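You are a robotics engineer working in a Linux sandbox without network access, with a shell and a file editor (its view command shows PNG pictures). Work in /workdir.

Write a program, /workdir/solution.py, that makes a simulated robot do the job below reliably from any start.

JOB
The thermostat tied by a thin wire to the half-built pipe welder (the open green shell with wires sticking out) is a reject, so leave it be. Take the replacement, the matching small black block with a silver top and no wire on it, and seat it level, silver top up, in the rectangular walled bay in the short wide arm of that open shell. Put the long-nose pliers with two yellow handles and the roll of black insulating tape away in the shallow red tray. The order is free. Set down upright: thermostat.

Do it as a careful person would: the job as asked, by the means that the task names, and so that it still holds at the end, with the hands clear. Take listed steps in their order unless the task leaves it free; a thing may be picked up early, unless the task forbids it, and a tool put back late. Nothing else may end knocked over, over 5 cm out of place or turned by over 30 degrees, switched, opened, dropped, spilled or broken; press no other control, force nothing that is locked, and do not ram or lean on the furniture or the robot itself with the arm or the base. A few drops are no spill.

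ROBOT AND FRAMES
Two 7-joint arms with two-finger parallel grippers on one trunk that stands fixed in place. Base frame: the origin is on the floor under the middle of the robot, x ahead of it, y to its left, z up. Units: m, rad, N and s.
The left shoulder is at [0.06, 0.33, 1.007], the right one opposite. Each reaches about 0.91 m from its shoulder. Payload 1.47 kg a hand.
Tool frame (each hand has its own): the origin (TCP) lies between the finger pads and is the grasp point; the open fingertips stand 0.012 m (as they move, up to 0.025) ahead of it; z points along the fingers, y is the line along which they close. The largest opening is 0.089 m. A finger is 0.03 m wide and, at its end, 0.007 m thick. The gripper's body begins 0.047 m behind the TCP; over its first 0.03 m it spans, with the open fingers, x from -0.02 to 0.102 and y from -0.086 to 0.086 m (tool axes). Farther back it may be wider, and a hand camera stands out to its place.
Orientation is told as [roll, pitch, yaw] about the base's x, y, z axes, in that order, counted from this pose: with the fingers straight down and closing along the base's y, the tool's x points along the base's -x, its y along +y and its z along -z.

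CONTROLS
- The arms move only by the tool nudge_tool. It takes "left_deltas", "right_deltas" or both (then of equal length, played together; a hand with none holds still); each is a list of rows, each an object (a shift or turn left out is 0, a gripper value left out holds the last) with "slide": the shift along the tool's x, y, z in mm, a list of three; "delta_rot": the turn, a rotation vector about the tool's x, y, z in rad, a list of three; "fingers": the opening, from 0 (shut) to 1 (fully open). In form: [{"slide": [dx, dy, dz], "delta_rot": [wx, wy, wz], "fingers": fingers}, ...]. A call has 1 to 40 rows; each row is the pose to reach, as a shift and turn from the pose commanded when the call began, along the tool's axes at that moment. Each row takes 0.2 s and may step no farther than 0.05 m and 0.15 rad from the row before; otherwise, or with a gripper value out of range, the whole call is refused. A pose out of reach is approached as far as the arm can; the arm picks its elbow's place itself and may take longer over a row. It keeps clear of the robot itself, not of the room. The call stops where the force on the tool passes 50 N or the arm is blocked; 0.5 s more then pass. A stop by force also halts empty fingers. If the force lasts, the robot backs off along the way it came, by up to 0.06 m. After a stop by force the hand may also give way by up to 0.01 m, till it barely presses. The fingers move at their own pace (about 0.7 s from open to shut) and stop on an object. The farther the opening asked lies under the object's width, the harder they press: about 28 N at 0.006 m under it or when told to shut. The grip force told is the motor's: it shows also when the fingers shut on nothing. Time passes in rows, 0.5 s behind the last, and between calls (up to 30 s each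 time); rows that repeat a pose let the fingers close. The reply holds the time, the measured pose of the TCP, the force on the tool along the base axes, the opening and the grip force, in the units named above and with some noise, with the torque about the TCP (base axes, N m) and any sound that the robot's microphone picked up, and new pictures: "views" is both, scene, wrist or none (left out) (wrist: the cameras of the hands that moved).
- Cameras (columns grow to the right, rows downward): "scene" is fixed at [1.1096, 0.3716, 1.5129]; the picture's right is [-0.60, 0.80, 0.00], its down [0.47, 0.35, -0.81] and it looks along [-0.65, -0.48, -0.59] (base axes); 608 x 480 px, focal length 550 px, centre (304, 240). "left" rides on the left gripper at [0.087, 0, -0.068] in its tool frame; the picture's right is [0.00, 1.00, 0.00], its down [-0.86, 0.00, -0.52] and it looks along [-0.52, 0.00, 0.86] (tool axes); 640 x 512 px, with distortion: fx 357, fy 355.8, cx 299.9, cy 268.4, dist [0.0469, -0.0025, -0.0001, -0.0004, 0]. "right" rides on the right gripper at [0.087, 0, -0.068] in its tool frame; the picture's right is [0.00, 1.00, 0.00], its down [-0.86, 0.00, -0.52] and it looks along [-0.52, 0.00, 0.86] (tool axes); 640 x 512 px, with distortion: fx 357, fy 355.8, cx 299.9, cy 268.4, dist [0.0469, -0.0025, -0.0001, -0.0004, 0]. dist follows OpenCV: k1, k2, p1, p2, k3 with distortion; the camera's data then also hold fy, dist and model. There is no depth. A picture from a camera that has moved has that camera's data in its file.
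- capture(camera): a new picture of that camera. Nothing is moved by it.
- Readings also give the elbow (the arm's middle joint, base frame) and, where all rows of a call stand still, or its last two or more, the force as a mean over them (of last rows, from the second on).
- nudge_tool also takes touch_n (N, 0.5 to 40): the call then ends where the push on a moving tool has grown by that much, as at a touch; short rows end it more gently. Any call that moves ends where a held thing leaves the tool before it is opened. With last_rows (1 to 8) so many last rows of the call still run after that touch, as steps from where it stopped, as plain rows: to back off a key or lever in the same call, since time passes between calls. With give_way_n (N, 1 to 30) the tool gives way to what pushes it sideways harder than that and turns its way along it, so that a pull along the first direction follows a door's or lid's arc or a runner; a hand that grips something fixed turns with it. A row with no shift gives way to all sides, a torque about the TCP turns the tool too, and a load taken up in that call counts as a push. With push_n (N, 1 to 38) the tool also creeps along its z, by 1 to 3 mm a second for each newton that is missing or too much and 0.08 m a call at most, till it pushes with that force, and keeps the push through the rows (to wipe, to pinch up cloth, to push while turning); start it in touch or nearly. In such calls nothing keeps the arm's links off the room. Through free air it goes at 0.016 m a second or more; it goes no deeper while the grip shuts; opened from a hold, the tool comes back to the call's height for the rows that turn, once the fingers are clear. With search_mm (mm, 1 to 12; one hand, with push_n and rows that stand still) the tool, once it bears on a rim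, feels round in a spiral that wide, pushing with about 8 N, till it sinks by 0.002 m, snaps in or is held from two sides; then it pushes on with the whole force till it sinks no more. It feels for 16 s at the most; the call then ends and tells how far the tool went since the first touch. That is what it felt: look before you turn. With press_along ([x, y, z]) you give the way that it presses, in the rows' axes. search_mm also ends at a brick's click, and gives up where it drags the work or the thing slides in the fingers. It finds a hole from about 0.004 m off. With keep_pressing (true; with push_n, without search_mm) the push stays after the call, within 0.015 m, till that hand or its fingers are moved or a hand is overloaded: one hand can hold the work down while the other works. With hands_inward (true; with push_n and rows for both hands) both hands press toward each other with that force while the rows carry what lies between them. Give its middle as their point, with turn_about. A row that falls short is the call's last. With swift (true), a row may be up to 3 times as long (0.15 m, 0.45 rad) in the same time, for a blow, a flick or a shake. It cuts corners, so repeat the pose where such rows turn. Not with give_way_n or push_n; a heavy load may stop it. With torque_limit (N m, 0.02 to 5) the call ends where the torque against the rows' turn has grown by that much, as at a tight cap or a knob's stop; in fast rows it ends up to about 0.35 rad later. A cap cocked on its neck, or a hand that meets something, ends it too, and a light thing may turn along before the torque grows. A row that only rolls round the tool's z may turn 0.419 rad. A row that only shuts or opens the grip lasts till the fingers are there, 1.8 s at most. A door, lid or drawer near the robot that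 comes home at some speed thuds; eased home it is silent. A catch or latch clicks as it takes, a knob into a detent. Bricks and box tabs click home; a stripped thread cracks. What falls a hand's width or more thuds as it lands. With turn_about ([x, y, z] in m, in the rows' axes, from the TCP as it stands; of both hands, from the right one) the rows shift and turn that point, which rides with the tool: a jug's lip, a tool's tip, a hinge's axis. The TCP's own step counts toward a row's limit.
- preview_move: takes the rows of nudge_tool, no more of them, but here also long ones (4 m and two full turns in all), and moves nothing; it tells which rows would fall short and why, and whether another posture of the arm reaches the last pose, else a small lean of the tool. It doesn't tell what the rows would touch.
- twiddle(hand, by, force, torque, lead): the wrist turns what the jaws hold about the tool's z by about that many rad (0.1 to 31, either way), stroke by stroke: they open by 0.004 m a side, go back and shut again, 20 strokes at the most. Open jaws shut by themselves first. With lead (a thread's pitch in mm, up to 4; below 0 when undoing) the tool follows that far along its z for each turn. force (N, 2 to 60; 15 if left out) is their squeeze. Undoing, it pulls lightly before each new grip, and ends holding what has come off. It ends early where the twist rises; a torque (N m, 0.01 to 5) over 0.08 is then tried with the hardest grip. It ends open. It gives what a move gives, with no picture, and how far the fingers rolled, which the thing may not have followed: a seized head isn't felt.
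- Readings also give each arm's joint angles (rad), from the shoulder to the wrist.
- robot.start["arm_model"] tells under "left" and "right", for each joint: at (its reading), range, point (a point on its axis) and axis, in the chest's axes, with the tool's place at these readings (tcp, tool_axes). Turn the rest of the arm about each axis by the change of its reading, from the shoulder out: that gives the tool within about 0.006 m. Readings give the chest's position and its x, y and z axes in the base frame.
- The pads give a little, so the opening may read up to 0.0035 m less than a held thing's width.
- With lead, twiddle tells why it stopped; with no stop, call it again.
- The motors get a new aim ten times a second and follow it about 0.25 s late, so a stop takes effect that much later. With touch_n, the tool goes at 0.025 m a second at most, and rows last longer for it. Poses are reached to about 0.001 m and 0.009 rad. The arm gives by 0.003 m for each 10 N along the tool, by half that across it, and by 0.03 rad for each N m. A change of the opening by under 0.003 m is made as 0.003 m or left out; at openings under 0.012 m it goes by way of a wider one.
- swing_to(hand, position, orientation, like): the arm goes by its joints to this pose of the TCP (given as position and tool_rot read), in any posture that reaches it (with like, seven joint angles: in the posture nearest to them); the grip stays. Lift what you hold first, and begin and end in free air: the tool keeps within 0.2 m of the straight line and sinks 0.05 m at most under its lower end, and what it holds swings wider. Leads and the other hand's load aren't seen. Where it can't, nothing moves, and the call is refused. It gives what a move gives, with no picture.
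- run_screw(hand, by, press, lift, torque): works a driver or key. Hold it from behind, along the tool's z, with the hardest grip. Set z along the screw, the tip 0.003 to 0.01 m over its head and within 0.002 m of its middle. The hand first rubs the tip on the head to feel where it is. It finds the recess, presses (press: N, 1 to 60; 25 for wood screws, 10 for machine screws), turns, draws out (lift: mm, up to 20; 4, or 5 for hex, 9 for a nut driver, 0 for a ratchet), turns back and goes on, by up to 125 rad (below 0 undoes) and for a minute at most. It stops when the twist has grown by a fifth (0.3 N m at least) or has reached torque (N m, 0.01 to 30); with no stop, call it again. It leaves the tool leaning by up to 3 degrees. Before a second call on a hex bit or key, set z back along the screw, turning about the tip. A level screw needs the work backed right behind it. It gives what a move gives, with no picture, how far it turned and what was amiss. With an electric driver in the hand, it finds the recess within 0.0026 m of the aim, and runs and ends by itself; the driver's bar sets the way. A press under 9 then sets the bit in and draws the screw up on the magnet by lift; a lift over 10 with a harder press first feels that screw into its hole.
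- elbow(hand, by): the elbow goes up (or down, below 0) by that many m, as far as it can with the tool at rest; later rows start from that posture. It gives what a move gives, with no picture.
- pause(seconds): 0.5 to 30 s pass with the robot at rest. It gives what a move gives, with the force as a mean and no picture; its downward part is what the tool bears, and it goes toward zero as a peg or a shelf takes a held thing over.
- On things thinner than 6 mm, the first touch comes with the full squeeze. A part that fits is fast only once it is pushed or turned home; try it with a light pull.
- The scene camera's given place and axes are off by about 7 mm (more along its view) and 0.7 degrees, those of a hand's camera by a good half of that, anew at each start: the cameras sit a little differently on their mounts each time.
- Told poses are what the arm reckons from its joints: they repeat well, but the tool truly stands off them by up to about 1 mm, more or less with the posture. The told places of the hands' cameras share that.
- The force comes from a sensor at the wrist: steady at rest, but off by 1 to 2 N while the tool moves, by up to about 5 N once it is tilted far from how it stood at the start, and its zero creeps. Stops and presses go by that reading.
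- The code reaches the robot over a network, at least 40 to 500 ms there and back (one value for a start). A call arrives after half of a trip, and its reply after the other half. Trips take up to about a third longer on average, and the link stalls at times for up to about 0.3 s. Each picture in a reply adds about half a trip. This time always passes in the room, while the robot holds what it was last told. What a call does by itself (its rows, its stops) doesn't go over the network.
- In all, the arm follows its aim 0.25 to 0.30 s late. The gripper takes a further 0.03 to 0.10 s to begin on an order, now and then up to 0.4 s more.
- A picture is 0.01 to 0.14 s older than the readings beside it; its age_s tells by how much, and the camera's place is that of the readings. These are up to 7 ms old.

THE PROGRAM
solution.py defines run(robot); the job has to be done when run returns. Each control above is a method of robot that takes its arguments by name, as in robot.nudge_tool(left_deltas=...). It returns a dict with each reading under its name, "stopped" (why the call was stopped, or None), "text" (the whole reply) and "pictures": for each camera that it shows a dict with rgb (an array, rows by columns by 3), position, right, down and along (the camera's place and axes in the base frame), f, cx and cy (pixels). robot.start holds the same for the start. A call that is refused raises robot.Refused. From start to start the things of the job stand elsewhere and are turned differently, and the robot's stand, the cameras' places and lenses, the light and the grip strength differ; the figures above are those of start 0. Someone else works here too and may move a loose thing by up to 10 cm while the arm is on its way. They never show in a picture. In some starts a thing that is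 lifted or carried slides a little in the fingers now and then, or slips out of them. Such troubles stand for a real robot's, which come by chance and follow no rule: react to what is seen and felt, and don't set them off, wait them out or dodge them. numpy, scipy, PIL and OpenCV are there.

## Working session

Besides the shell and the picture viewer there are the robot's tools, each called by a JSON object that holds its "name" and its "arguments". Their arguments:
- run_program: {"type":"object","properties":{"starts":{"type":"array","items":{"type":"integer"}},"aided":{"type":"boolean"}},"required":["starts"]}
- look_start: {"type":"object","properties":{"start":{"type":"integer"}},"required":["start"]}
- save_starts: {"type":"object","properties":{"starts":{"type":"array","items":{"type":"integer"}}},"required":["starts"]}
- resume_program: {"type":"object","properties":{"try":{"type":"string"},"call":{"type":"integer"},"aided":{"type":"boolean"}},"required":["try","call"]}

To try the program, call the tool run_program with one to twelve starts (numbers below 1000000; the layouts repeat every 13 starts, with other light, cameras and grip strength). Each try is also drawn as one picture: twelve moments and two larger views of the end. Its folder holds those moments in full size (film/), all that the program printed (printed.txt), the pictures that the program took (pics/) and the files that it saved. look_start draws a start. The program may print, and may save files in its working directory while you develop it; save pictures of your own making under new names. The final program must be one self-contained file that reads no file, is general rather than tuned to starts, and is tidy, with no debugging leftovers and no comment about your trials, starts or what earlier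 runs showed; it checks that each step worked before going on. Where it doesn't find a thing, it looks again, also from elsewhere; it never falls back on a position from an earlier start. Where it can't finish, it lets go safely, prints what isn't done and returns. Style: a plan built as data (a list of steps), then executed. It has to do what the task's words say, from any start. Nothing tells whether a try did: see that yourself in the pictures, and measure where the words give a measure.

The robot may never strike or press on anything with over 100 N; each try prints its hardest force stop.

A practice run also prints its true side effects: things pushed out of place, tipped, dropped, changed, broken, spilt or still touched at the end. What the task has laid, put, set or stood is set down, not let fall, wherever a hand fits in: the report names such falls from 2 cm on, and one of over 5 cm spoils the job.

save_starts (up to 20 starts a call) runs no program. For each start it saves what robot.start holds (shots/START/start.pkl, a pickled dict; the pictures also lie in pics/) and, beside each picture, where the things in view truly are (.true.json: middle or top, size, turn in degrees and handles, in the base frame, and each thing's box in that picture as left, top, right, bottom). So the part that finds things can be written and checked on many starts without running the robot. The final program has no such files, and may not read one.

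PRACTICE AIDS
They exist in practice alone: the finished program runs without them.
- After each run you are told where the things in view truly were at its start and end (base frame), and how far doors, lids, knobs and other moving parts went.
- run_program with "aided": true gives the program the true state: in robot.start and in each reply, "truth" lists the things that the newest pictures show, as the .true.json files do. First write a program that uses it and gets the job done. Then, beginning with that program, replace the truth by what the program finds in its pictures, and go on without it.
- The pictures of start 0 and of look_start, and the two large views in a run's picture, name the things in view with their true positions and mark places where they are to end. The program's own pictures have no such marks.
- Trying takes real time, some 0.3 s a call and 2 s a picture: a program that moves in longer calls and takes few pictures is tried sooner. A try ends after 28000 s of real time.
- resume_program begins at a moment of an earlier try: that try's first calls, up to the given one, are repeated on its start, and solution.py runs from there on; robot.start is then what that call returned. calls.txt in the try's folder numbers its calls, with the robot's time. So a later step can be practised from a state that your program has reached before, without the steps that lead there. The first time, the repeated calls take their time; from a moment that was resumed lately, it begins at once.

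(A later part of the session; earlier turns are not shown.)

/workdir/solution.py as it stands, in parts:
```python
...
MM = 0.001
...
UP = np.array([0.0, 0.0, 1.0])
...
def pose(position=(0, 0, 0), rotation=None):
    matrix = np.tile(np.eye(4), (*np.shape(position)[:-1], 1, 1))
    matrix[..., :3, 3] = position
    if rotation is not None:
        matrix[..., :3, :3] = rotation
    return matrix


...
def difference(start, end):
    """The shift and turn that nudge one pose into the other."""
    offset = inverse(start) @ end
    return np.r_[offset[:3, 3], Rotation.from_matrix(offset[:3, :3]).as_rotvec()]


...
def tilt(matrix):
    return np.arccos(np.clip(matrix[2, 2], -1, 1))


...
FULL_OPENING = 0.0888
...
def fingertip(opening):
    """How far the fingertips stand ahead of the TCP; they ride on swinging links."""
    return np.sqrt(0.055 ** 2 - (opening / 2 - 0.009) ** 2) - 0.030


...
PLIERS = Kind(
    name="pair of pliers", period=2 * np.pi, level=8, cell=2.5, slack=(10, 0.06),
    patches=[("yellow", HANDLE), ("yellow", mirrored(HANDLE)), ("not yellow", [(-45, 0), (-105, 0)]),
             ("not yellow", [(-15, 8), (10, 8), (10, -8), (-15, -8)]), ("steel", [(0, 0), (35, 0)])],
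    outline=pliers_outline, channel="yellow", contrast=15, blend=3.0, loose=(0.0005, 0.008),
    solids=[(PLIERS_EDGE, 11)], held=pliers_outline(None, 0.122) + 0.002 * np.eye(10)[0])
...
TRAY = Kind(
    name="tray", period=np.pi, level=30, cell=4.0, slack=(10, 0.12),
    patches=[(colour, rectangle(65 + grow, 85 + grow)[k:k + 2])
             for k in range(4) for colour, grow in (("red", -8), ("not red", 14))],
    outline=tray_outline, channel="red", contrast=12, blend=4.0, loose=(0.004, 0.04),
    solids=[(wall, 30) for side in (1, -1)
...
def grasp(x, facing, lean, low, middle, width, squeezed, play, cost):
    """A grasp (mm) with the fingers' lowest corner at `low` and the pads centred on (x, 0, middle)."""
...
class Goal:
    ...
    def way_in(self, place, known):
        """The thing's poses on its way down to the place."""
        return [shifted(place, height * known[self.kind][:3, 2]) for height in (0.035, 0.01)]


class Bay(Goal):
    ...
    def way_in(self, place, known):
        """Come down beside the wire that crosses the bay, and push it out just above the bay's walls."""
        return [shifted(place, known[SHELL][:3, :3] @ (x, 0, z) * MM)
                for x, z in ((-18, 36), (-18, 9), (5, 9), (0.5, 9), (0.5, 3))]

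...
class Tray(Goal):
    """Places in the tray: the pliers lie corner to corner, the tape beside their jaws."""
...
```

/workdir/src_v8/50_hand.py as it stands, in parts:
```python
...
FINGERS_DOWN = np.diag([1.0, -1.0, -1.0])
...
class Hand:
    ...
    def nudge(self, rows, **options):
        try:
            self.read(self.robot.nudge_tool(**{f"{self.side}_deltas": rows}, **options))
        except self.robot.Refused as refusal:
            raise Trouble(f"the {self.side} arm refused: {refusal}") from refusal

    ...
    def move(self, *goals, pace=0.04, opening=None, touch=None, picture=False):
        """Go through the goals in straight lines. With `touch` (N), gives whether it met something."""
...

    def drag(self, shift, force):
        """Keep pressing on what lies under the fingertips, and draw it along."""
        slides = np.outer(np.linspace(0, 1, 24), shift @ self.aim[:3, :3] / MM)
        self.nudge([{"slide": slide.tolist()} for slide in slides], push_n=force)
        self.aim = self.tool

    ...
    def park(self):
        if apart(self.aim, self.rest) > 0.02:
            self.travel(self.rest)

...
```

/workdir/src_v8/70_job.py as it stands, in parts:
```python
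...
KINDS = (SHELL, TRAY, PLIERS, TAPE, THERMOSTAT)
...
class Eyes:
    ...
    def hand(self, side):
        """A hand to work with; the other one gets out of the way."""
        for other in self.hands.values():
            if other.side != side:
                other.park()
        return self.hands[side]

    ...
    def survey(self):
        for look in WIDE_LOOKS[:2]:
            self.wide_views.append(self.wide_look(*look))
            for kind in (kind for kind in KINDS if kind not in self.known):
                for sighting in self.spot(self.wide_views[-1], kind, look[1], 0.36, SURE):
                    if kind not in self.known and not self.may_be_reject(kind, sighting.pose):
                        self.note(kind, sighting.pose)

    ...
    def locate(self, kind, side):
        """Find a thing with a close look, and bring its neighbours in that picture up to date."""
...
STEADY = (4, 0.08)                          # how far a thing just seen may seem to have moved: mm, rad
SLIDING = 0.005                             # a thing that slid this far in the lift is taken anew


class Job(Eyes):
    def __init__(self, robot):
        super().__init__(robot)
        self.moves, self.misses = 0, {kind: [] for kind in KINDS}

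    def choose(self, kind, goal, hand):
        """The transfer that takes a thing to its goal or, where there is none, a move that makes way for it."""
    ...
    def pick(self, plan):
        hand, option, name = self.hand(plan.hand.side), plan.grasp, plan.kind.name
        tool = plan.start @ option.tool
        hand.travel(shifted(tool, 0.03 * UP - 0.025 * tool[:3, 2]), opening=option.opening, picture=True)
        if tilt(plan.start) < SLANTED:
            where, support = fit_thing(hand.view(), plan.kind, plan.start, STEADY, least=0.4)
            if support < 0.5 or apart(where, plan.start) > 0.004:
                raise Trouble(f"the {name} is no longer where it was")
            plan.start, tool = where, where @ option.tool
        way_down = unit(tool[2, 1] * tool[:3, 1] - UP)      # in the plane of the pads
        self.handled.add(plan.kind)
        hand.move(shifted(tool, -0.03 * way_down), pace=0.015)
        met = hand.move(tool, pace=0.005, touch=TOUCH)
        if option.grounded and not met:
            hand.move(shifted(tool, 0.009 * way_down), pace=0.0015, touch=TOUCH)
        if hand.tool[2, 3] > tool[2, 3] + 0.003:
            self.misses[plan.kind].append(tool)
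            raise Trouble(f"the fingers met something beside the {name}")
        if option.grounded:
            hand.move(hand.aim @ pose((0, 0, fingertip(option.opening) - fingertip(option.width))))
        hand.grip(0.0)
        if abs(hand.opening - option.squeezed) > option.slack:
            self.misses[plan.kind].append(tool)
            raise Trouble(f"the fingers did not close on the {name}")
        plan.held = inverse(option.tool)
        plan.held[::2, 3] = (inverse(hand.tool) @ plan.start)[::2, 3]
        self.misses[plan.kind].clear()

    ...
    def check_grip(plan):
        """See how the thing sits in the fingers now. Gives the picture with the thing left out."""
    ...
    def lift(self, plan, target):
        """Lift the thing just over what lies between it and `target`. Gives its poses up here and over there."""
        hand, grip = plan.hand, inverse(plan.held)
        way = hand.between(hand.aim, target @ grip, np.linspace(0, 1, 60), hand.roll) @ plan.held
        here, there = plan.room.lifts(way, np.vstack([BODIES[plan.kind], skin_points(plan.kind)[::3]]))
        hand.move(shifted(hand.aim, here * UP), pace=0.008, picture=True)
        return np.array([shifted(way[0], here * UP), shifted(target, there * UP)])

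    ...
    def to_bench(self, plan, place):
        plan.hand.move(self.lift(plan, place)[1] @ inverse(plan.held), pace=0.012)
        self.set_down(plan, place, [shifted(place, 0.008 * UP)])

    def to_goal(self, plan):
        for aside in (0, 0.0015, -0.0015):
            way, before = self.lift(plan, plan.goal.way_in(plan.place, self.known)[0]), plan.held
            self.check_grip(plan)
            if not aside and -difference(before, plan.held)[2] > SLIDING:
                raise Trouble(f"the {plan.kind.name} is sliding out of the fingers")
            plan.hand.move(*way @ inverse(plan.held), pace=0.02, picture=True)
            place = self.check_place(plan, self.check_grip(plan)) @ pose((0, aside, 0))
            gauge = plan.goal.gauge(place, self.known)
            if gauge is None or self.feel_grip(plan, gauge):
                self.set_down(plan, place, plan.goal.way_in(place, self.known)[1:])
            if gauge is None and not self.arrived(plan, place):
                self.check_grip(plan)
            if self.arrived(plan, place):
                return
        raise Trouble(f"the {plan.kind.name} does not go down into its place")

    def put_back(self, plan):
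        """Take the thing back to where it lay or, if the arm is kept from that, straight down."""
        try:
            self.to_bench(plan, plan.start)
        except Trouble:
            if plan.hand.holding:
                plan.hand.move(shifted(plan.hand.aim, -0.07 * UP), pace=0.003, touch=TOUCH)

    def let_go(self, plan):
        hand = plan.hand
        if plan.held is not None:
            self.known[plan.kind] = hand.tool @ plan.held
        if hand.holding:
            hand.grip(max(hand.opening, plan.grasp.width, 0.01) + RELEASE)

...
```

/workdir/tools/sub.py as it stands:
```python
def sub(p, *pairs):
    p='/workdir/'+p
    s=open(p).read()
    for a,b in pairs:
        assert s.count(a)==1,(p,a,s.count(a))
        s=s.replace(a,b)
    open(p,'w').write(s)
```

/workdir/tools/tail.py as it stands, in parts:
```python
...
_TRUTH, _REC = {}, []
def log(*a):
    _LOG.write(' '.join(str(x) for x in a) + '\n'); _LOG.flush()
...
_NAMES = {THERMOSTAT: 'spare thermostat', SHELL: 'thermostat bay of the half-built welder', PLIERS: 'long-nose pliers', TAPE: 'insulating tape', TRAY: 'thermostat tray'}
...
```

```bash
cd /workdir && cat tools/sub.py | head -20 && python - <<'E'
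import sys; sys.path.insert(0,'tools')
from sub import sub
sub('src/50_hand.py', ('''    def drag(self, shift, force):''', '''    def narrow(self, opening):
        """Close nearly to this opening in small steps, drawing back by as much as the fingertips advance."""
        widths = np.linspace(self.opening, opening, max(int((self.opening - opening) / 0.0035), 1) + 1)
        slides = np.outer(fingertip(self.opening) - fingertip(widths[1:]), UP)
        self.nudge([{"slide": (slide / MM).tolist(), "fingers": width / FULL_OPENING}
                    for slide, width in zip(slides, widths)])
        self.aim = self.tool if self.reply["stopped"] else self.aim @ pose(slides[-1])

    def drag(self, shift, force):'''))
sub('src/70_job.py', ('''            hand.move(hand.aim @ pose((0, 0, fingertip(option.opening) - fingertip(option.width))))
''', '''            hand.narrow(option.squeezed)
'''))
E
cat > tools/exp13.py <<'E'

_narrow = Hand.narrow
def _old(self, opening):
    self.move(self.aim @ pose((0, 0, fingertip(self.opening) - fingertip(0.047))))
def _run(robot):
    job = Job(robot); job.survey(); hand = job.hands['right']; goal = Tray()
    job.locate(TRAY, 'right')
    for i in range(8):
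        Hand.narrow = _old if i % 2 else _narrow
        job.handled.clear()
        job.locate(PLIERS, 'right')
        plan = job.choose(PLIERS, goal, hand)
        if not isinstance(plan, Transfer): break
        note = ['OLD' if i % 2 else 'NEW', f'x {plan.grasp.pads[0]*1e3:.0f} lean {np.degrees(tilt(plan.start @ plan.grasp.tool @ pose(rotation=FINGERS_DOWN))):.0f}']
        try:
            job.pick(plan)
            note += [f"w {hand.opening*1e3:.1f} Fz {hand.reply['right_wrist_force'][2]} z {hand.tool[2,3]*1e3:.1f}", 'thud' if 'thud' in hand.reply['text'] else 'quiet']
            before = plan.held
            job.lift(plan, goal.way_in(plan.place, job.known)[0])
            job.check_grip(plan)
            t = _TRUTH.get(_NAMES[PLIERS])
            note += [f"lifted w {hand.opening*1e3:.1f} slid {-difference(before, plan.held)[2]*1e3:.1f} tilt {t.get('tilt')} hang {1e3*(hand.tool[2,3]-t['centre'][2]):.0f}"]
            job.to_bench(plan, plan.start)
        except Trouble as e:
            note += ['TROUBLE', str(e)[:70]]
            if plan.held is not None and hand.holding: job.put_back(plan)
        job.let_go(plan)
        log('AB', *note)
    hand.park()
E
cat src/*.py tools/tail.py tools/exp13.py > solution.py && python -m py_compile solution.py && echo ok
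```

```text
def sub(p, *pairs):
    p='/workdir/'+p
    s=open(p).read()
    for a,b in pairs:
        assert s.count(a)==1,(p,a,s.count(a))
        s=s.replace(a,b)
    open(p,'w').write(s)
ok
```

{"name": "run_program", "arguments": {"starts": [1807,1809,1814,1817,1818,1819], "aided": true}}

```text
start 1807: the program ran to its end; ended at 267 s after 119 calls; force stops 0; side effects: none; picture: runs/056_start1807/film.png
truly, at the start (base frame, m): spare thermostat middle [0.547, -0.009, 0.815], turned 158.0 degrees; thermostat bay of the half-built welder top [0.532, 0.179, 0.802], turned -73.0 degrees; long-nose pliers middle [0.569, -0.096, 0.805], turned -162.0 degrees; thermostat tray middle [0.74, -0.25, 0.822], turned -75.0 degrees; insulating tape middle [0.558, -0.48, 0.809], turned -174.0 degrees; cord brown core middle [0.561, 0.157, 0.822]; short red lamp lead middle [0.564, 0.197, 0.826]; short lead sleeve middle [0.569, 0.205, 0.829], turned -23.0 degrees; black lamp link middle [0.555, 0.181, 0.813]; half-built pipe welder middle [0.539, 0.172, 0.82], turned -73.0 degrees; rubber band middle [0.541, 0.245, 0.822]; long red lamp lead middle [0.602, 0.166, 0.825]; cord blue core middle [0.609, 0.148, 0.822]; bubble wrap middle [0.538, 0.272, 0.82], its own corners [[0.542, 0.319, 0.817], [0.562, 0.245, 0.827], [0.58, 0.233, 0.826], [0.55, 0.315, 0.809]], 44% lying open; splice sleeve middle [0.618, 0.163, 0.826], turned -23.0 degrees; thermostat capillary middle [0.603, 0.213, 0.823]
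truly, at the end (base frame, m): spare thermostat middle [0.547, -0.009, 0.815], turned 158.0 degrees; thermostat bay of the half-built welder top [0.532, 0.179, 0.802], turned -73.0 degrees; long-nose pliers middle [0.569, -0.085, 0.807], turned -136.0 degrees; thermostat tray middle [0.74, -0.25, 0.822], turned -75.0 degrees; insulating tape middle [0.558, -0.48, 0.809], turned -174.0 degrees; rubber band middle [0.536, 0.471, 0.814]; bubble wrap middle [0.544, 0.447, 0.813], its own corners [[0.548, 0.401, 0.819], [0.512, 0.469, 0.822], [0.505, 0.464, 0.808], [0.542, 0.401, 0.808]], 39% lying open; wrapped heating plate middle [0.545, 0.454, 0.811], turned 118.0 degrees; steel stand foot middle [0.572, 0.373, 0.809], turned -63.0 degrees; taped sheet of dot stickers middle [0.487, 0.36, 0.768], its own corners [[0.477, 0.38, 0.748], [0.477, 0.34, 0.748], [0.498, 0.34, 0.788], [0.498, 0.38, 0.788]], 53% lying open; flat heat sink middle [0.6, 0.485, 0.808], turned 45.0 degrees; bubble wrap middle [0.538, 0.272, 0.82], its own corners [[0.542, 0.319, 0.817], [0.562, 0.245, 0.827], [0.58, 0.233, 0.826], [0.55, 0.315, 0.809]], 44% lying open; flat heat sink middle [0.618, 0.408, 0.808], turned 36.0 degrees; bare heating plate middle [0.565, 0.6, 0.809], turned -4.0 degrees; smoothing paddle middle [0.616, 0.424, 0.82], turned 44.0 degrees; wide sleeve middle [0.593, 0.344, 0.801], turned -33.0 degrees
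truly, parts that move: long-nose pliers moving arm turns from 0 (shut) to -14 (open) degrees: 0 at the start, -14 to 0 on the way, 0 at the end; finished welder dial turns from 0 (shut) to 240 (open) degrees: 0 at the start, 0 to 0 on the way, 0 at the end

start 1809: the program ran to its end; ended at 250 s after 109 calls; force stops 0; side effects: none; picture: runs/056_start1809/film.png
truly, at the start (base frame, m): spare thermostat middle [0.532, 0.051, 0.815], turned -93.0 degrees; thermostat bay of the half-built welder top [0.532, 0.229, 0.802], turned -73.0 degrees; long-nose pliers middle [0.621, -0.08, 0.805], turned -179.0 degrees; thermostat tray middle [0.728, -0.198, 0.816], turned -23.0 degrees; insulating tape middle [0.569, -0.4, 0.809], turned -118.0 degrees; finished welder flex middle [0.662, -0.339, 0.806]; long-nose pliers moving arm middle [0.593, -0.101, 0.805], turned to 0.0 degrees (shut 0.0, open -14.0); cord brown core middle [0.561, 0.207, 0.822]; black lamp link middle [0.555, 0.231, 0.813]; short red lamp lead middle [0.565, 0.247, 0.826]; short lead sleeve middle [0.569, 0.255, 0.829], turned -23.0 degrees; half-built pipe welder middle [0.539, 0.222, 0.82], turned -73.0 degrees; long red lamp lead middle [0.602, 0.216, 0.825]; cord blue core middle [0.609, 0.197, 0.823]; cord grommet middle [0.616, 0.106, 0.808], turned -76.0 degrees; rubber band middle [0.541, 0.295, 0.822]
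truly, at the end (base frame, m): spare thermostat middle [0.532, 0.051, 0.815], turned -93.0 degrees; thermostat bay of the half-built welder top [0.532, 0.229, 0.802], turned -73.0 degrees; long-nose pliers middle [0.636, -0.079, 0.805], turned -177.0 degrees; thermostat tray middle [0.74, -0.215, 0.817], turned -30.0 degrees; insulating tape middle [0.569, -0.4, 0.809], turned -118.0 degrees; rubber band middle [0.536, 0.521, 0.814]; bubble wrap middle [0.544, 0.497, 0.813], its own corners [[0.548, 0.451, 0.819], [0.512, 0.519, 0.822], [0.505, 0.514, 0.808], [0.542, 0.451, 0.808]], 39% lying open; wrapped heating plate middle [0.545, 0.504, 0.811], turned 118.0 degrees; bubble wrap middle [0.538, 0.322, 0.82], its own corners [[0.542, 0.369, 0.817], [0.562, 0.295, 0.827], [0.58, 0.283, 0.826], [0.55, 0.365, 0.809]], 44% lying open; steel stand foot middle [0.572, 0.423, 0.809], turned -63.0 degrees; taped sheet of dot stickers middle [0.487, 0.41, 0.768], its own corners [[0.477, 0.43, 0.748], [0.477, 0.39, 0.748], [0.498, 0.39, 0.788], [0.498, 0.43, 0.788]], 53% lying open; rubber band middle [0.541, 0.295, 0.822]; wide sleeve middle [0.593, 0.394, 0.801], turned -33.0 degrees; flat heat sink middle [0.6, 0.535, 0.808], turned 45.0 degrees; flat heat sink middle [0.618, 0.458, 0.808], turned 36.0 degrees; half-built pipe welder middle [0.539, 0.222, 0.82], turned -73.0 degrees
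truly, parts that move: long-nose pliers moving arm turns from 0 (shut) to -14 (open) degrees: 0 at the start, -14 to 0 on the way, 0 at the end

start 1814: the program ran to its end; ended at 313 s after 119 calls; force stops 0; side effects: none; picture: runs/056_start1814/film.png
truly, at the start (base frame, m): spare thermostat middle [0.633, -0.05, 0.815], turned 75.0 degrees; thermostat bay of the half-built welder top [0.582, 0.179, 0.802], turned -73.0 degrees; long-nose pliers middle [0.731, -0.138, 0.805], turned -4.0 degrees; thermostat tray middle [0.768, -0.224, 0.817], turned -92.0 degrees; insulating tape middle [0.602, -0.255, 0.809], turned -144.0 degrees; cord brown core middle [0.611, 0.157, 0.822]; half-built pipe welder middle [0.589, 0.172, 0.82], turned -73.0 degrees; rubber band middle [0.591, 0.245, 0.822]; black lamp link middle [0.605, 0.181, 0.813]; short red lamp lead middle [0.614, 0.197, 0.826]; short lead sleeve middle [0.619, 0.205, 0.829], turned -23.0 degrees; bubble wrap middle [0.588, 0.272, 0.82], its own corners [[0.592, 0.319, 0.817], [0.612, 0.245, 0.827], [0.63, 0.233, 0.826], [0.6, 0.315, 0.809]], 44% lying open; long red lamp lead middle [0.652, 0.166, 0.825]; taped sheet of dot stickers middle [0.532, 0.255, 0.754], its own corners [[0.518, 0.29, 0.72], [0.518, 0.22, 0.72], [0.548, 0.22, 0.788], [0.548, 0.29, 0.788]], 46% lying open; cord blue core middle [0.659, 0.147, 0.823]; thermostat capillary middle [0.653, 0.213, 0.823]
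truly, at the end (base frame, m): spare thermostat middle [0.633, -0.05, 0.815], turned 75.0 degrees; thermostat bay of the half-built welder top [0.582, 0.179, 0.802], turned -73.0 degrees; long-nose pliers middle [0.734, -0.144, 0.805], turned -14.0 degrees; thermostat tray middle [0.763, -0.237, 0.816], turned -94.0 degrees; insulating tape middle [0.602, -0.255, 0.809], turned -144.0 degrees; rubber band middle [0.586, 0.471, 0.814]; bubble wrap middle [0.594, 0.446, 0.813], its own corners [[0.598, 0.401, 0.819], [0.562, 0.469, 0.822], [0.555, 0.464, 0.808], [0.592, 0.401, 0.808]], 39% lying open; wrapped heating plate middle [0.595, 0.454, 0.811], turned 118.0 degrees; taped sheet of dot stickers middle [0.537, 0.36, 0.768], its own corners [[0.527, 0.38, 0.748], [0.527, 0.34, 0.748], [0.548, 0.34, 0.788], [0.548, 0.38, 0.788]], 53% lying open; steel stand foot middle [0.622, 0.373, 0.809], turned -63.0 degrees; bubble wrap middle [0.588, 0.272, 0.82], its own corners [[0.592, 0.319, 0.817], [0.612, 0.245, 0.827], [0.63, 0.233, 0.826], [0.6, 0.315, 0.809]], 44% lying open; flat heat sink middle [0.65, 0.485, 0.808], turned 45.0 degrees; rubber band middle [0.591, 0.245, 0.822]; flat heat sink middle [0.668, 0.408, 0.808], turned 36.0 degrees; wide sleeve middle [0.643, 0.344, 0.801], turned -33.0 degrees; smoothing paddle middle [0.666, 0.424, 0.82], turned 44.0 degrees
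truly, parts that move: long-nose pliers moving arm turns from 0 (shut) to -14 (open) degrees: 0 at the start, -7.7 to 0 on the way, 0 at the end

start 1817: the program ran to its end; ended at 285 s after 119 calls; force stops 0; side effects: none; picture: runs/056_start1817/film.png
truly, at the start (base frame, m): spare thermostat middle [0.657, 0.002, 0.815], turned -28.0 degrees; thermostat bay of the half-built welder top [0.632, 0.229, 0.802], turned -73.0 degrees; long-nose pliers middle [0.746, -0.066, 0.805], turned 174.0 degrees; thermostat tray middle [0.849, -0.18, 0.819], turned 104.0 degrees; insulating tape middle [0.63, -0.216, 0.809], turned 73.0 degrees; cord brown core middle [0.661, 0.207, 0.822]; half-built pipe welder middle [0.639, 0.222, 0.82], turned -73.0 degrees; short red lamp lead middle [0.665, 0.247, 0.826]; rubber band middle [0.641, 0.295, 0.822]; short lead sleeve middle [0.669, 0.255, 0.829], turned -23.0 degrees; bubble wrap middle [0.638, 0.322, 0.82], its own corners [[0.642, 0.369, 0.817], [0.662, 0.295, 0.827], [0.68, 0.283, 0.826], [0.65, 0.365, 0.809]], 44% lying open; long-nose pliers moving arm middle [0.716, -0.084, 0.805], turned to 0.0 degrees (shut 0.0, open -14.0); taped sheet of dot stickers middle [0.582, 0.305, 0.754], its own corners [[0.568, 0.34, 0.72], [0.568, 0.27, 0.72], [0.598, 0.27, 0.788], [0.598, 0.34, 0.788]], 46% lying open; long red lamp lead middle [0.702, 0.216, 0.825]; cord blue core middle [0.709, 0.197, 0.823]; splice sleeve middle [0.718, 0.213, 0.827], turned -23.0 degrees
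truly, at the end (base frame, m): spare thermostat middle [0.657, 0.002, 0.815], turned -28.0 degrees; thermostat bay of the half-built welder top [0.632, 0.229, 0.802], turned -73.0 degrees; long-nose pliers middle [0.754, -0.068, 0.805], turned 178.0 degrees; thermostat tray middle [0.849, -0.18, 0.819], turned 104.0 degrees; insulating tape middle [0.63, -0.216, 0.809], turned 73.0 degrees; rubber band middle [0.636, 0.521, 0.814]; bubble wrap middle [0.644, 0.496, 0.813], its own corners [[0.648, 0.451, 0.819], [0.612, 0.519, 0.822], [0.605, 0.514, 0.808], [0.642, 0.451, 0.808]], 39% lying open; taped sheet of dot stickers middle [0.587, 0.41, 0.768], its own corners [[0.577, 0.43, 0.748], [0.577, 0.39, 0.748], [0.598, 0.39, 0.788], [0.598, 0.43, 0.788]], 53% lying open; wrapped heating plate middle [0.645, 0.504, 0.811], turned 118.0 degrees; bubble wrap middle [0.638, 0.322, 0.82], its own corners [[0.642, 0.369, 0.817], [0.662, 0.295, 0.827], [0.68, 0.283, 0.826], [0.65, 0.365, 0.809]], 44% lying open; rubber band middle [0.641, 0.295, 0.822]; steel stand foot middle [0.672, 0.423, 0.809], turned -63.0 degrees; taped sheet of dot stickers middle [0.582, 0.305, 0.754], its own corners [[0.568, 0.34, 0.72], [0.568, 0.27, 0.72], [0.598, 0.27, 0.788], [0.598, 0.34, 0.788]], 46% lying open; half-built pipe welder middle [0.639, 0.222, 0.82], turned -73.0 degrees; wide sleeve middle [0.693, 0.394, 0.801], turned -33.0 degrees; flat heat sink middle [0.7, 0.535, 0.808], turned 45.0 degrees
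truly, parts that move: long-nose pliers moving arm turns from 0 (shut) to -14 (open) degrees: 0 at the start, -14 to 0 on the way, 0 at the end

start 1818: the program ran to its end; ended at 251 s after 114 calls; force stops 0; side effects: none; picture: runs/056_start1818/film.png
truly, at the start (base frame, m): spare thermostat middle [0.637, 0.009, 0.815], turned -112.0 degrees; thermostat bay of the half-built welder top [0.632, 0.229, 0.802], turned -73.0 degrees; long-nose pliers middle [0.738, -0.078, 0.805], turned -176.0 degrees; thermostat tray middle [0.819, -0.167, 0.817], turned -90.0 degrees; insulating tape middle [0.912, -0.503, 0.811], turned 15.0 degrees; long-nose pliers moving arm middle [0.712, -0.101, 0.805], turned to 0.0 degrees (shut 0.0, open -14.0); cord brown core middle [0.661, 0.207, 0.822]; finished welder flex middle [0.757, -0.343, 0.805]; short red lamp lead middle [0.665, 0.247, 0.826]
truly, at the end (base frame, m): spare thermostat middle [0.637, 0.009, 0.815], turned -112.0 degrees; thermostat bay of the half-built welder top [0.632, 0.229, 0.802], turned -73.0 degrees; long-nose pliers middle [0.74, -0.071, 0.805], turned -156.0 degrees; thermostat tray middle [0.822, -0.172, 0.815], turned -90.0 degrees; insulating tape middle [0.912, -0.503, 0.811], turned 15.0 degrees; rubber band middle [0.636, 0.521, 0.814]; bubble wrap middle [0.644, 0.496, 0.813], its own corners [[0.648, 0.451, 0.819], [0.612, 0.519, 0.822], [0.605, 0.514, 0.808], [0.642, 0.451, 0.808]], 39% lying open; taped sheet of dot stickers middle [0.587, 0.41, 0.768], its own corners [[0.577, 0.43, 0.748], [0.577, 0.39, 0.748], [0.598, 0.39, 0.788], [0.598, 0.43, 0.788]], 53% lying open; wrapped heating plate middle [0.645, 0.504, 0.811], turned 118.0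 degrees; bubble wrap middle [0.638, 0.322, 0.82], its own corners [[0.642, 0.369, 0.817], [0.662, 0.295, 0.827], [0.68, 0.283, 0.826], [0.65, 0.365, 0.809]], 44% lying open; rubber band middle [0.641, 0.295, 0.822]; steel stand foot middle [0.672, 0.423, 0.809], turned -63.0 degrees; taped sheet of dot stickers middle [0.582, 0.305, 0.754], its own corners [[0.568, 0.34, 0.72], [0.568, 0.27, 0.72], [0.598, 0.27, 0.788], [0.598, 0.34, 0.788]], 46% lying open; half-built pipe welder middle [0.639, 0.222, 0.82], turned -73.0 degrees; wide sleeve middle [0.693, 0.394, 0.801], turned -33.0 degrees; flat heat sink middle [0.7, 0.535, 0.808], turned 45.0 degrees
truly, parts that move: long-nose pliers moving arm turns from 0 (shut) to -14 (open) degrees: 0 at the start, -14 to 0 on the way, 0 at the end

start 1819: the program ran to its end; ended at 270 s after 119 calls; force stops 0; side effects: none; picture: runs/056_start1819/film.png
truly, at the start (base frame, m): spare thermostat middle [0.627, -0.084, 0.815], turned 163.0 degrees; thermostat bay of the half-built welder top [0.632, 0.229, 0.802], turned -73.0 degrees; long-nose pliers middle [0.684, -0.035, 0.805], turned -176.0 degrees; thermostat tray middle [0.835, -0.197, 0.821], turned 20.0 degrees; insulating tape middle [0.651, -0.21, 0.809], turned 38.0 degrees; cord brown core middle [0.667, 0.21, 0.823]; short red lamp lead middle [0.665, 0.247, 0.826]; half-built pipe welder middle [0.639, 0.222, 0.82], turned -73.0 degrees; short lead sleeve middle [0.669, 0.255, 0.829], turned -23.0 degrees; rubber band middle [0.641, 0.295, 0.822]; long-nose pliers moving arm middle [0.658, -0.058, 0.805], turned to 0.0 degrees (shut 0.0, open -14.0); bubble wrap middle [0.638, 0.322, 0.82], its own corners [[0.642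, 0.369, 0.817], [0.662, 0.295, 0.827], [0.68, 0.283, 0.826], [0.65, 0.365, 0.809]], 44% lying open; long red lamp lead middle [0.704, 0.224, 0.826]
truly, at the end (base frame, m): spare thermostat middle [0.622, -0.084, 0.815], turned 165.0 degrees; thermostat bay of the half-built welder top [0.632, 0.229, 0.802], turned -73.0 degrees; long-nose pliers middle [0.684, -0.054, 0.805], turned 180.0 degrees; thermostat tray middle [0.835, -0.197, 0.821], turned 20.0 degrees; insulating tape middle [0.651, -0.21, 0.809], turned 38.0 degrees; rubber band middle [0.636, 0.521, 0.814]; bubble wrap middle [0.644, 0.496, 0.813], its own corners [[0.648, 0.451, 0.819], [0.612, 0.519, 0.822], [0.605, 0.514, 0.808], [0.642, 0.451, 0.808]], 39% lying open; taped sheet of dot stickers middle [0.587, 0.41, 0.768], its own corners [[0.577, 0.43, 0.748], [0.577, 0.39, 0.748], [0.598, 0.39, 0.788], [0.598, 0.43, 0.788]], 53% lying open; wrapped heating plate middle [0.645, 0.504, 0.811], turned 118.0 degrees; bubble wrap middle [0.638, 0.322, 0.82], its own corners [[0.642, 0.369, 0.817], [0.662, 0.295, 0.827], [0.68, 0.283, 0.826], [0.65, 0.365, 0.809]], 44% lying open; rubber band middle [0.641, 0.295, 0.822]; steel stand foot middle [0.672, 0.423, 0.809], turned -63.0 degrees; taped sheet of dot stickers middle [0.582, 0.305, 0.754], its own corners [[0.568, 0.34, 0.72], [0.568, 0.27, 0.72], [0.598, 0.27, 0.788], [0.598, 0.34, 0.788]], 46% lying open; half-built pipe welder middle [0.639, 0.222, 0.82], turned -73.0 degrees; wide sleeve middle [0.693, 0.394, 0.801], turned -33.0 degrees; flat heat sink middle [0.7, 0.535, 0.808], turned 45.0 degrees
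truly, parts that move: long-nose pliers moving arm turns from 0 (shut) to -14 (open) degrees: 0 at the start, -14 to 0 on the way, 0 at the end
```

```bash
cd /workdir && P=$(ls runs | tail -1 | cut -c1-3); for d in runs/${P}_*; do echo $d; grep -E '^AB|Traceback|Error' $d/log.txt | cut -c4-200; done
```

```text
runs/056_start1807
NEW x -55 lean 0 w 32.3 Fz 0.3 z 825.0 thud lifted w 32.3 slid 1.9 tilt 3 hang 19
OLD x -55 lean 0 w 32.3 Fz 3.8 z 824.9 thud lifted w 32.3 slid 0.9 tilt 2 hang 18
NEW x -55 lean 0 w 32.3 Fz 0.0 z 825.0 quiet lifted w 32.3 slid 1.2 tilt 2 hang 17
OLD x -55 lean 0 w 32.3 Fz 4.2 z 824.8 thud lifted w 32.3 slid -0.0 tilt 2 hang 18
NEW x -55 lean 0 w 32.3 Fz 0.1 z 824.8 thud lifted w 32.3 slid 0.2 tilt 2 hang 18
OLD x -55 lean 0 w 32.3 Fz 3.9 z 824.8 thud lifted w 32.3 slid 0.2 tilt 2 hang 18
NEW x -55 lean 0 w 32.3 Fz 0.2 z 824.8 thud lifted w 32.3 slid 0.0 tilt 2 hang 18
OLD x -55 lean 0 w 32.3 Fz 3.2 z 824.8 thud lifted w 32.3 slid -0.5 tilt 2 hang 18
runs/056_start1809
NEW x -55 lean 0 w 32.5 Fz 0.2 z 824.8 quiet lifted w 32.5 slid -0.9 tilt 0 hang 20
OLD x -62 lean 0 w 32.5 Fz 3.1 z 824.9 thud TROUBLE the right arm stopped in row 6 (right hand): the held thing left the t
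NEW x -62 lean 0 w 32.5 Fz 0.0 z 824.8 thud lifted w 32.5 slid 0.1 tilt 0 hang 20
OLD x -62 lean 0 w 32.5 Fz 3.1 z 824.7 thud lifted w 32.5 slid -1.3 tilt 0 hang 20
NEW x -62 lean 0 w 31.9 Fz 0.0 z 825.1 thud TROUBLE the right arm stopped in row 7 (right hand): the held thing left the t
OLD x -62 lean 0 w 32.5 Fz 3.2 z 825.0 thud lifted w 32.5 slid -0.3 tilt 0 hang 21
NEW x -62 lean 0 w 32.5 Fz -0.1 z 824.8 thud lifted w 32.5 slid -0.3 tilt 0 hang 20
OLD x -62 lean 0 w 32.5 Fz 3.1 z 824.9 thud lifted w 32.5 slid -0.2 tilt 0 hang 20
runs/056_start1814
NEW x 0 lean 9 w 17.3 Fz 0.3 z 826.3 quiet TROUBLE the pair of pliers has slipped in the fingers
OLD x 0 lean 9 w 17.3 Fz 3.6 z 825.9 quiet lifted w 17.3 slid 6.4 tilt 4 hang 23
NEW x 0 lean 9 w 17.3 Fz 0.6 z 826.2 quiet TROUBLE the pair of pliers has slipped in the fingers
OLD x 0 lean 9 w 17.3 Fz 4.1 z 825.9 quiet TROUBLE the pair of pliers has slipped in the fingers
NEW x 0 lean 9 w 17.3 Fz -0.3 z 826.2 quiet TROUBLE the pair of pliers has slipped in the fingers
OLD x 0 lean 9 w 17.3 Fz 3.4 z 825.9 quiet TROUBLE the pair of pliers has slipped in the fingers
NEW x 0 lean 9 w 17.3 Fz 0.3 z 826.2 quiet TROUBLE the pair of pliers has slipped in the fingers
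OLD x 0 lean 9 w 17.3 Fz 4.1 z 826.0 quiet TROUBLE the pair of pliers has slipped in the fingers
runs/056_start1817
NEW x -62 lean 21 w 30.7 Fz 0.1 z 828.1 quiet lifted w 30.7 slid 2.9 tilt 0 hang 23
OLD x -62 lean 21 w 30.7 Fz 3.0 z 828.0 thud lifted w 30.7 slid 5.2 tilt 0 hang 23
NEW x -62 lean 21 w 30.7 Fz 0.2 z 828.3 thud lifted w 30.7 slid 3.7 tilt 0 hang 23
OLD x -62 lean 21 w 30.7 Fz 3.4 z 828.1 thud lifted w 30.7 slid 4.5 tilt 0 hang 24
NEW x -62 lean 21 w 30.7 Fz 0.0 z 828.1 thud lifted w 30.7 slid 2.9 tilt 0 hang 24
OLD x -62 lean 21 w 30.7 Fz 3.2 z 828.0 thud lifted w 30.7 slid 5.3 tilt 0 hang 23
NEW x -62 lean 21 w 30.7 Fz 0.1 z 828.2 thud lifted w 30.7 slid 3.5 tilt 0 hang 23
OLD x -62 lean 21 w 30.7 Fz 2.9 z 828.1 thud lifted w 30.7 slid 6.9 tilt 0 hang 23
runs/056_start1818
NEW x -62 lean 21 w 30.4 Fz 0.7 z 828.4 thud lifted w 30.4 slid 5.2 tilt 0 hang 24
OLD x -62 lean 21 w 30.7 Fz 3.6 z 828.4 thud lifted w 30.7 slid 5.1 tilt 0 hang 24
NEW x -62 lean 14 w 30.7 Fz 0.8 z 827.6 thud lifted w 30.7 slid 3.0 tilt 1 hang 23
OLD x -62 lean 14 w 30.7 Fz 3.8 z 827.7 thud TROUBLE the right arm stopped in row 4 (right hand): the held thing left the t
NEW x 0 lean 9 w 12.8 Fz 0.4 z 827.1 quiet TROUBLE the pair of pliers has slipped in the fingers
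OLD x 0 lean 9 w 12.8 Fz 4.0 z 827.0 quiet TROUBLE the pair of pliers has slipped in the fingers
NEW x 0 lean 9 w 12.8 Fz 0.8 z 827.0 quiet TROUBLE the pair of pliers has slipped in the fingers
OLD x 0 lean 9 w 12.8 Fz 3.6 z 827.0 quiet TROUBLE the pair of pliers has slipped in the fingers
runs/056_start1819
NEW x -47 lean 39 w 32.0 Fz 0.9 z 828.5 thud lifted w 32.0 slid -2.0 tilt 170 hang 22
OLD x -47 lean 39 w 32.4 Fz 0.2 z 829.1 thud lifted w 32.4 slid 3.0 tilt 180 hang 24
NEW x -47 lean 39 w 32.4 Fz 0.1 z 828.9 quiet lifted w 32.4 slid 3.5 tilt 180 hang 24
OLD x -47 lean 39 w 32.0 Fz 2.6 z 828.4 thud lifted w 32.0 slid 4.1 tilt 180 hang 24
NEW x -47 lean 39 w 32.4 Fz -0.3 z 828.4 quiet lifted w 32.4 slid 2.4 tilt 180 hang 24
OLD x -47 lean 39 w 32.4 Fz 2.6 z 828.7 thud lifted w 32.4 slid 3.1 tilt 180 hang 24
NEW x -47 lean 39 w 32.4 Fz 0.0 z 828.7 thud lifted w 32.4 slid 2.1 tilt 180 hang 24
OLD x -47 lean 39 w 32.4 Fz 3.2 z 828.5 thud lifted w 32.4 slid 3.5 tilt 180 hang 24
```

```bash
cd /workdir && python - <<'E'
import sys; sys.path.insert(0,'tools')
from sub import sub
sub('src/70_job.py',
('''SLIDING = 0.005                             # a thing that slid this far in the lift is taken anew
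''','''SLIDING, RETAKES = 0.005, 2                 # a thing that slid this far in the lift is taken anew, so often at most
'''),
('''        self.moves, self.misses = 0, {kind: [] for kind in KINDS}
''','''        self.moves, self.misses, self.retaken = 0, {kind: [] for kind in KINDS}, []
'''),
('''            if not aside and -difference(before, plan.held)[2] > SLIDING:
                raise''','''            if not aside and -difference(before, plan.held)[2] > SLIDING and self.retaken.count(plan.kind) < RETAKES:
                self.retaken.append(plan.kind)
                raise'''))
E
./build.sh final && awk 'length > 120 {print FILENAME": "FNR": "length}' solution.py; diff tools/final_v8.py solution.py; grep -n -B1 -A8 '^class Kind' solution.py; cp solution.py tools/final_v9.py; rm -rf src_v9; cp -r src src_v9
```

```text
1751 solution.py
844a845,852
>     def narrow(self, opening):
>         """Close nearly to this opening in small steps, drawing back by as much as the fingertips advance."""
>         widths = np.linspace(self.opening, opening, max(int((self.opening - opening) / 0.0035), 1) + 1)
>         slides = np.outer(fingertip(self.opening) - fingertip(widths[1:]), UP)
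>         self.nudge([{"slide": (slide / MM).tolist(), "fingers": width / FULL_OPENING}
>                     for slide, width in zip(slides, widths)])
>         self.aim = self.tool if self.reply["stopped"] else self.aim @ pose(slides[-1])
> 
1483c1491
< SLIDING = 0.005                             # a thing that slid this far in the lift is taken anew
---
> SLIDING, RETAKES = 0.005, 2                 # a thing that slid this far in the lift is taken anew, so often at most
1490c1498
<         self.moves, self.misses = 0, {kind: [] for kind in KINDS}
---
>         self.moves, self.misses, self.retaken = 0, {kind: [] for kind in KINDS}, []
1563c1571
<             hand.move(hand.aim @ pose((0, 0, fingertip(option.opening) - fingertip(option.width))))
---
>             hand.narrow(option.squeezed)
1639c1647,1648
<             if not aside and -difference(before, plan.held)[2] > SLIDING:
---
>             if not aside and -difference(before, plan.held)[2] > SLIDING and self.retaken.count(plan.kind) < RETAKES:
>                 self.retaken.append(plan.kind)
406-@dataclass(eq=False)
407:class Kind:
408-    """How a thing looks, and what room it takes."""
409-    name: str
410-    period: float           # turn after which it looks the same; 0 for a round thing
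411-    patches: list           # (colour, polyline) that make up its top view
412-    level: float            # height of that top view
413-    cell: float             # and its grain
414-    slack: tuple            # how far a match of the top view may be off: mm, rad
415-    outline: object         # eye -> edges for the fine fit
```

{"name": "run_program", "arguments": {"starts": [520,521,522,523,524,525,527,528,529,530,531,532]}}

```text
start 520: the program ran to its end; ended at 253 s after 87 calls; force stops 0; side effects: none; picture: runs/057_start520/film.png
truly, at the start (base frame, m): spare thermostat middle [0.547, -0.009, 0.815], turned 158.0 degrees; thermostat bay of the half-built welder top [0.532, 0.179, 0.802], turned -73.0 degrees; long-nose pliers middle [0.569, -0.096, 0.805], turned -162.0 degrees; thermostat tray middle [0.739, -0.25, 0.822], turned -75.0 degrees; insulating tape middle [0.558, -0.48, 0.809], turned -174.0 degrees; cord brown core middle [0.561, 0.157, 0.822]; short red lamp lead middle [0.564, 0.197, 0.826]; short lead sleeve middle [0.569, 0.205, 0.829], turned -23.0 degrees; black lamp link middle [0.555, 0.181, 0.813]; half-built pipe welder middle [0.539, 0.172, 0.82], turned -73.0 degrees; rubber band middle [0.541, 0.245, 0.822]; long red lamp lead middle [0.602, 0.166, 0.825]; cord blue core middle [0.609, 0.148, 0.822]; splice sleeve middle [0.618, 0.163, 0.826], turned -23.0 degrees; bubble wrap middle [0.538, 0.272, 0.82], its own corners [[0.542, 0.319, 0.817], [0.562, 0.245, 0.827], [0.58, 0.233, 0.826], [0.55, 0.315, 0.809]], 44% lying open; thermostat capillary middle [0.603, 0.213, 0.823]
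truly, at the end (base frame, m): spare thermostat middle [0.531, 0.18, 0.817], turned 103.0 degrees; thermostat bay of the half-built welder top [0.532, 0.179, 0.802], turned -73.0 degrees; long-nose pliers middle [0.743, -0.251, 0.811], turned 164.0 degrees; thermostat tray middle [0.74, -0.251, 0.817], turned -75.0 degrees; insulating tape middle [0.771, -0.221, 0.815], turned -105.0 degrees; bubble wrap middle [0.544, 0.447, 0.813], its own corners [[0.548, 0.401, 0.819], [0.512, 0.469, 0.822], [0.505, 0.464, 0.808], [0.542, 0.401, 0.808]], 39% lying open; wrapped heating plate middle [0.545, 0.454, 0.811], turned 118.0 degrees; steel stand foot middle [0.572, 0.373, 0.809], turned -63.0 degrees; taped sheet of dot stickers middle [0.487, 0.36, 0.768], its own corners [[0.477, 0.38, 0.748], [0.477, 0.34, 0.748], [0.498, 0.34, 0.788], [0.498, 0.38, 0.788]], 53% lying open; bubble wrap middle [0.538, 0.272, 0.82], its own corners [[0.542, 0.319, 0.817], [0.562, 0.245, 0.827], [0.58, 0.233, 0.826], [0.55, 0.315, 0.809]], 44% lying open; flat heat sink middle [0.618, 0.408, 0.808], turned 36.0 degrees; smoothing paddle middle [0.616, 0.424, 0.82], turned 44.0 degrees; wide sleeve middle [0.593, 0.344, 0.801], turned -33.0 degrees; rubber band middle [0.541, 0.245, 0.822]; solder wire middle [0.644, 0.375, 0.82]; bossed heat sink middle [0.633, 0.374, 0.809], turned 45.0 degrees
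truly, parts that move: long-nose pliers moving arm turns from 0 (shut) to -14 (open) degrees: 0 at the start, -14 to 0 on the way, 0 at the end; finished welder dial turns from 0 (shut) to 240 (open) degrees: 0 at the start, 0 to 0 on the way, 0 at the end
put the long-nose pliers in the red tray: the fingers did not close on the pair of pliers; looking again
done: seat the spare thermostat in the shell's bay
done: put the insulating tape in the red tray
done: put the long-nose pliers in the red tray
done: leave the red tray where it stood

start 521: the program ran to its end; ended at 232 s after 74 calls; force stops 0; side effects: none; picture: runs/057_start521/film.png
truly, at the start (base frame, m): spare thermostat middle [0.586, -0.013, 0.815], turned 55.0 degrees; thermostat bay of the half-built welder top [0.582, 0.229, 0.802], turned -73.0 degrees; long-nose pliers middle [0.642, -0.078, 0.805], turned -178.0 degrees; thermostat tray middle [0.8, -0.188, 0.818], turned -1.0 degrees; insulating tape middle [0.721, -0.316, 0.813], turned 125.0 degrees; long-nose pliers moving arm middle [0.615, -0.1, 0.805], turned to 0.0 degrees (shut 0.0, open -14.0); cord brown core middle [0.611, 0.207, 0.822]; short red lamp lead middle [0.615, 0.247, 0.826]; half-built pipe welder middle [0.589, 0.222, 0.82], turned -73.0 degrees; short lead sleeve middle [0.619, 0.255, 0.829], turned -23.0 degrees; rubber band middle [0.591, 0.295, 0.822]; bubble wrap middle [0.588, 0.322, 0.82], its own corners [[0.592, 0.369, 0.817], [0.612, 0.295, 0.827], [0.63, 0.283, 0.826], [0.6, 0.365, 0.809]], 44% lying open; long red lamp lead middle [0.652, 0.216, 0.825]; cord blue core middle [0.659, 0.197, 0.823]; finished welder flex middle [0.703, -0.347, 0.806]; splice sleeve middle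 [0.668, 0.213, 0.827], turned -23.0 degrees
truly, at the end (base frame, m): spare thermostat middle [0.581, 0.228, 0.817], turned -76.0 degrees; thermostat bay of the half-built welder top [0.582, 0.229, 0.802], turned -73.0 degrees; long-nose pliers middle [0.795, -0.184, 0.814], turned -121.0 degrees; thermostat tray middle [0.8, -0.187, 0.818], turned -1.0 degrees; insulating tape middle [0.777, -0.151, 0.815], turned 64.0 degrees; bubble wrap middle [0.594, 0.496, 0.813], its own corners [[0.598, 0.451, 0.819], [0.562, 0.519, 0.822], [0.555, 0.514, 0.808], [0.592, 0.451, 0.808]], 39% lying open; taped sheet of dot stickers middle [0.537, 0.41, 0.768], its own corners [[0.527, 0.43, 0.748], [0.527, 0.39, 0.748], [0.548, 0.39, 0.788], [0.548, 0.43, 0.788]], 53% lying open; bubble wrap middle [0.588, 0.322, 0.82], its own corners [[0.592, 0.369, 0.817], [0.612, 0.295, 0.827], [0.63, 0.283, 0.826], [0.6, 0.365, 0.809]], 44% lying open; steel stand foot middle [0.622, 0.423, 0.809], turned -63.0 degrees; rubber band middle [0.591, 0.295, 0.822]; wide sleeve middle [0.643, 0.394, 0.801], turned -33.0 degrees; half-built pipe welder middle [0.589, 0.222, 0.82], turned -73.0 degrees; taped sheet of dot stickers middle [0.532, 0.305, 0.754], its own corners [[0.518, 0.34, 0.72], [0.518, 0.27, 0.72], [0.548, 0.27, 0.788], [0.548, 0.34, 0.788]], 46% lying open; flat heat sink middle [0.668, 0.458, 0.808], turned 36.0 degrees; short lead sleeve middle [0.619, 0.255, 0.829], turned -23.0 degrees; short red lamp lead middle [0.615, 0.247, 0.826]
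truly, parts that move: long-nose pliers moving arm turns from 0 (shut) to -14 (open) degrees: 0 at the start, -14 to 0 on the way, 0 at the end
done: seat the spare thermostat in the shell's bay
done: put the insulating tape in the red tray
done: put the long-nose pliers in the red tray
done: leave the red tray where it stood

start 522: the program ran to its end; ended at 296 s after 90 calls; force stops 0; side effects: none; picture: runs/057_start522/film.png
truly, at the start (base frame, m): spare thermostat middle [0.532, 0.051, 0.815], turned -93.0 degrees; thermostat bay of the half-built welder top [0.532, 0.229, 0.802], turned -73.0 degrees; long-nose pliers middle [0.621, -0.081, 0.805], turned 179.0 degrees; thermostat tray middle [0.724, -0.203, 0.817], turned -20.0 degrees; insulating tape middle [0.569, -0.4, 0.809], turned -118.0 degrees; cord brown core middle [0.561, 0.207, 0.822]; black lamp link middle [0.555, 0.231, 0.813]; short red lamp lead middle [0.564, 0.248, 0.826]; short lead sleeve middle [0.569, 0.255, 0.829], turned -23.0 degrees; half-built pipe welder middle [0.539, 0.222, 0.82], turned -73.0 degrees; cord blue core middle [0.609, 0.197, 0.823]; cord grommet middle [0.616, 0.106, 0.808], turned -76.0 degrees; long red lamp lead middle [0.602, 0.216, 0.825]; rubber band middle [0.541, 0.295, 0.822]; splice sleeve middle [0.618, 0.213, 0.827], turned -23.0 degrees; wide sleeve middle [0.637, 0.128, 0.801], turned -137.0 degrees
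truly, at the end (base frame, m): spare thermostat middle [0.532, 0.228, 0.817], turned -76.0 degrees; thermostat bay of the half-built welder top [0.532, 0.229, 0.802], turned -73.0 degrees; long-nose pliers middle [0.726, -0.199, 0.813], turned -135.0 degrees; thermostat tray middle [0.725, -0.204, 0.816], turned -20.0 degrees; insulating tape middle [0.72, -0.162, 0.814], turned -79.0 degrees; bubble wrap middle [0.544, 0.497, 0.813], its own corners [[0.548, 0.451, 0.819], [0.512, 0.519, 0.822], [0.505, 0.514, 0.808], [0.542, 0.451, 0.808]], 39% lying open; wrapped heating plate middle [0.545, 0.504, 0.811], turned 118.0 degrees; bubble wrap middle [0.538, 0.322, 0.82], its own corners [[0.542, 0.369, 0.817], [0.562, 0.295, 0.827], [0.58, 0.283, 0.826], [0.55, 0.365, 0.809]], 44% lying open; steel stand foot middle [0.572, 0.423, 0.809], turned -63.0 degrees; taped sheet of dot stickers middle [0.487, 0.411, 0.768], its own corners [[0.477, 0.431, 0.748], [0.477, 0.391, 0.748], [0.498, 0.391, 0.788], [0.498, 0.431, 0.788]], 53% lying open; rubber band middle [0.541, 0.295, 0.822]; wide sleeve middle [0.593, 0.394, 0.801], turned -33.0 degrees; flat heat sink middle [0.6, 0.536, 0.808], turned 45.0 degrees; flat heat sink middle [0.618, 0.458, 0.808], turned 36.0 degrees; smoothing paddle middle [0.616, 0.474, 0.82], turned 44.0 degrees; half-built pipe welder middle [0.539, 0.222, 0.82], turned -73.0 degrees
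truly, parts that move: long-nose pliers moving arm turns from 0 (shut) to -14 (open) degrees: 0 at the start, -14 to 0 on the way, 0 at the end; finished welder dial turns from 0 (shut) to 240 (open) degrees: 0 at the start, 0 to 0 on the way, 0 at the end; wire stripping pliers moving arm turns from 0 (shut) to -9 (open) degrees: 0 at the start, 0 to 0 on the way, 0 at the end
seat the spare thermostat in the shell's bay: the fingers did not close on the thermostat; looking again
done: seat the spare thermostat in the shell's bay
done: put the insulating tape in the red tray
done: put the long-nose pliers in the red tray
done: leave the red tray where it stood

start 523: the program ran to its end; ended at 238 s after 80 calls; force stops 0; side effects: none; picture: runs/057_start523/film.png
truly, at the start (base frame, m): spare thermostat middle [0.609, -0.002, 0.815], turned 71.0 degrees; thermostat bay of the half-built welder top [0.582, 0.229, 0.802], turned -73.0 degrees; long-nose pliers middle [0.642, -0.078, 0.805], turned -178.0 degrees; thermostat tray middle [0.768, -0.172, 0.817], turned -91.0 degrees; insulating tape middle [0.629, -0.291, 0.809], turned 126.0 degrees; cord brown core middle [0.611, 0.207, 0.822]; short red lamp lead middle [0.615, 0.247, 0.826]; black lamp link middle [0.605, 0.231, 0.813]; short lead sleeve middle [0.619, 0.255, 0.829], turned -23.0 degrees; half-built pipe welder middle [0.589, 0.222, 0.82], turned -73.0 degrees; rubber band middle [0.591, 0.295, 0.822]; long red lamp lead middle [0.652, 0.216, 0.825]; bubble wrap middle [0.588, 0.322, 0.82], its own corners [[0.592, 0.369, 0.817], [0.612, 0.295, 0.827], [0.63, 0.283, 0.826], [0.6, 0.365, 0.809]], 44% lying open; cord blue core middle [0.659, 0.197, 0.823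]; splice sleeve middle [0.668, 0.213, 0.827], turned -23.0 degrees; thermostat capillary middle [0.653, 0.263, 0.823]
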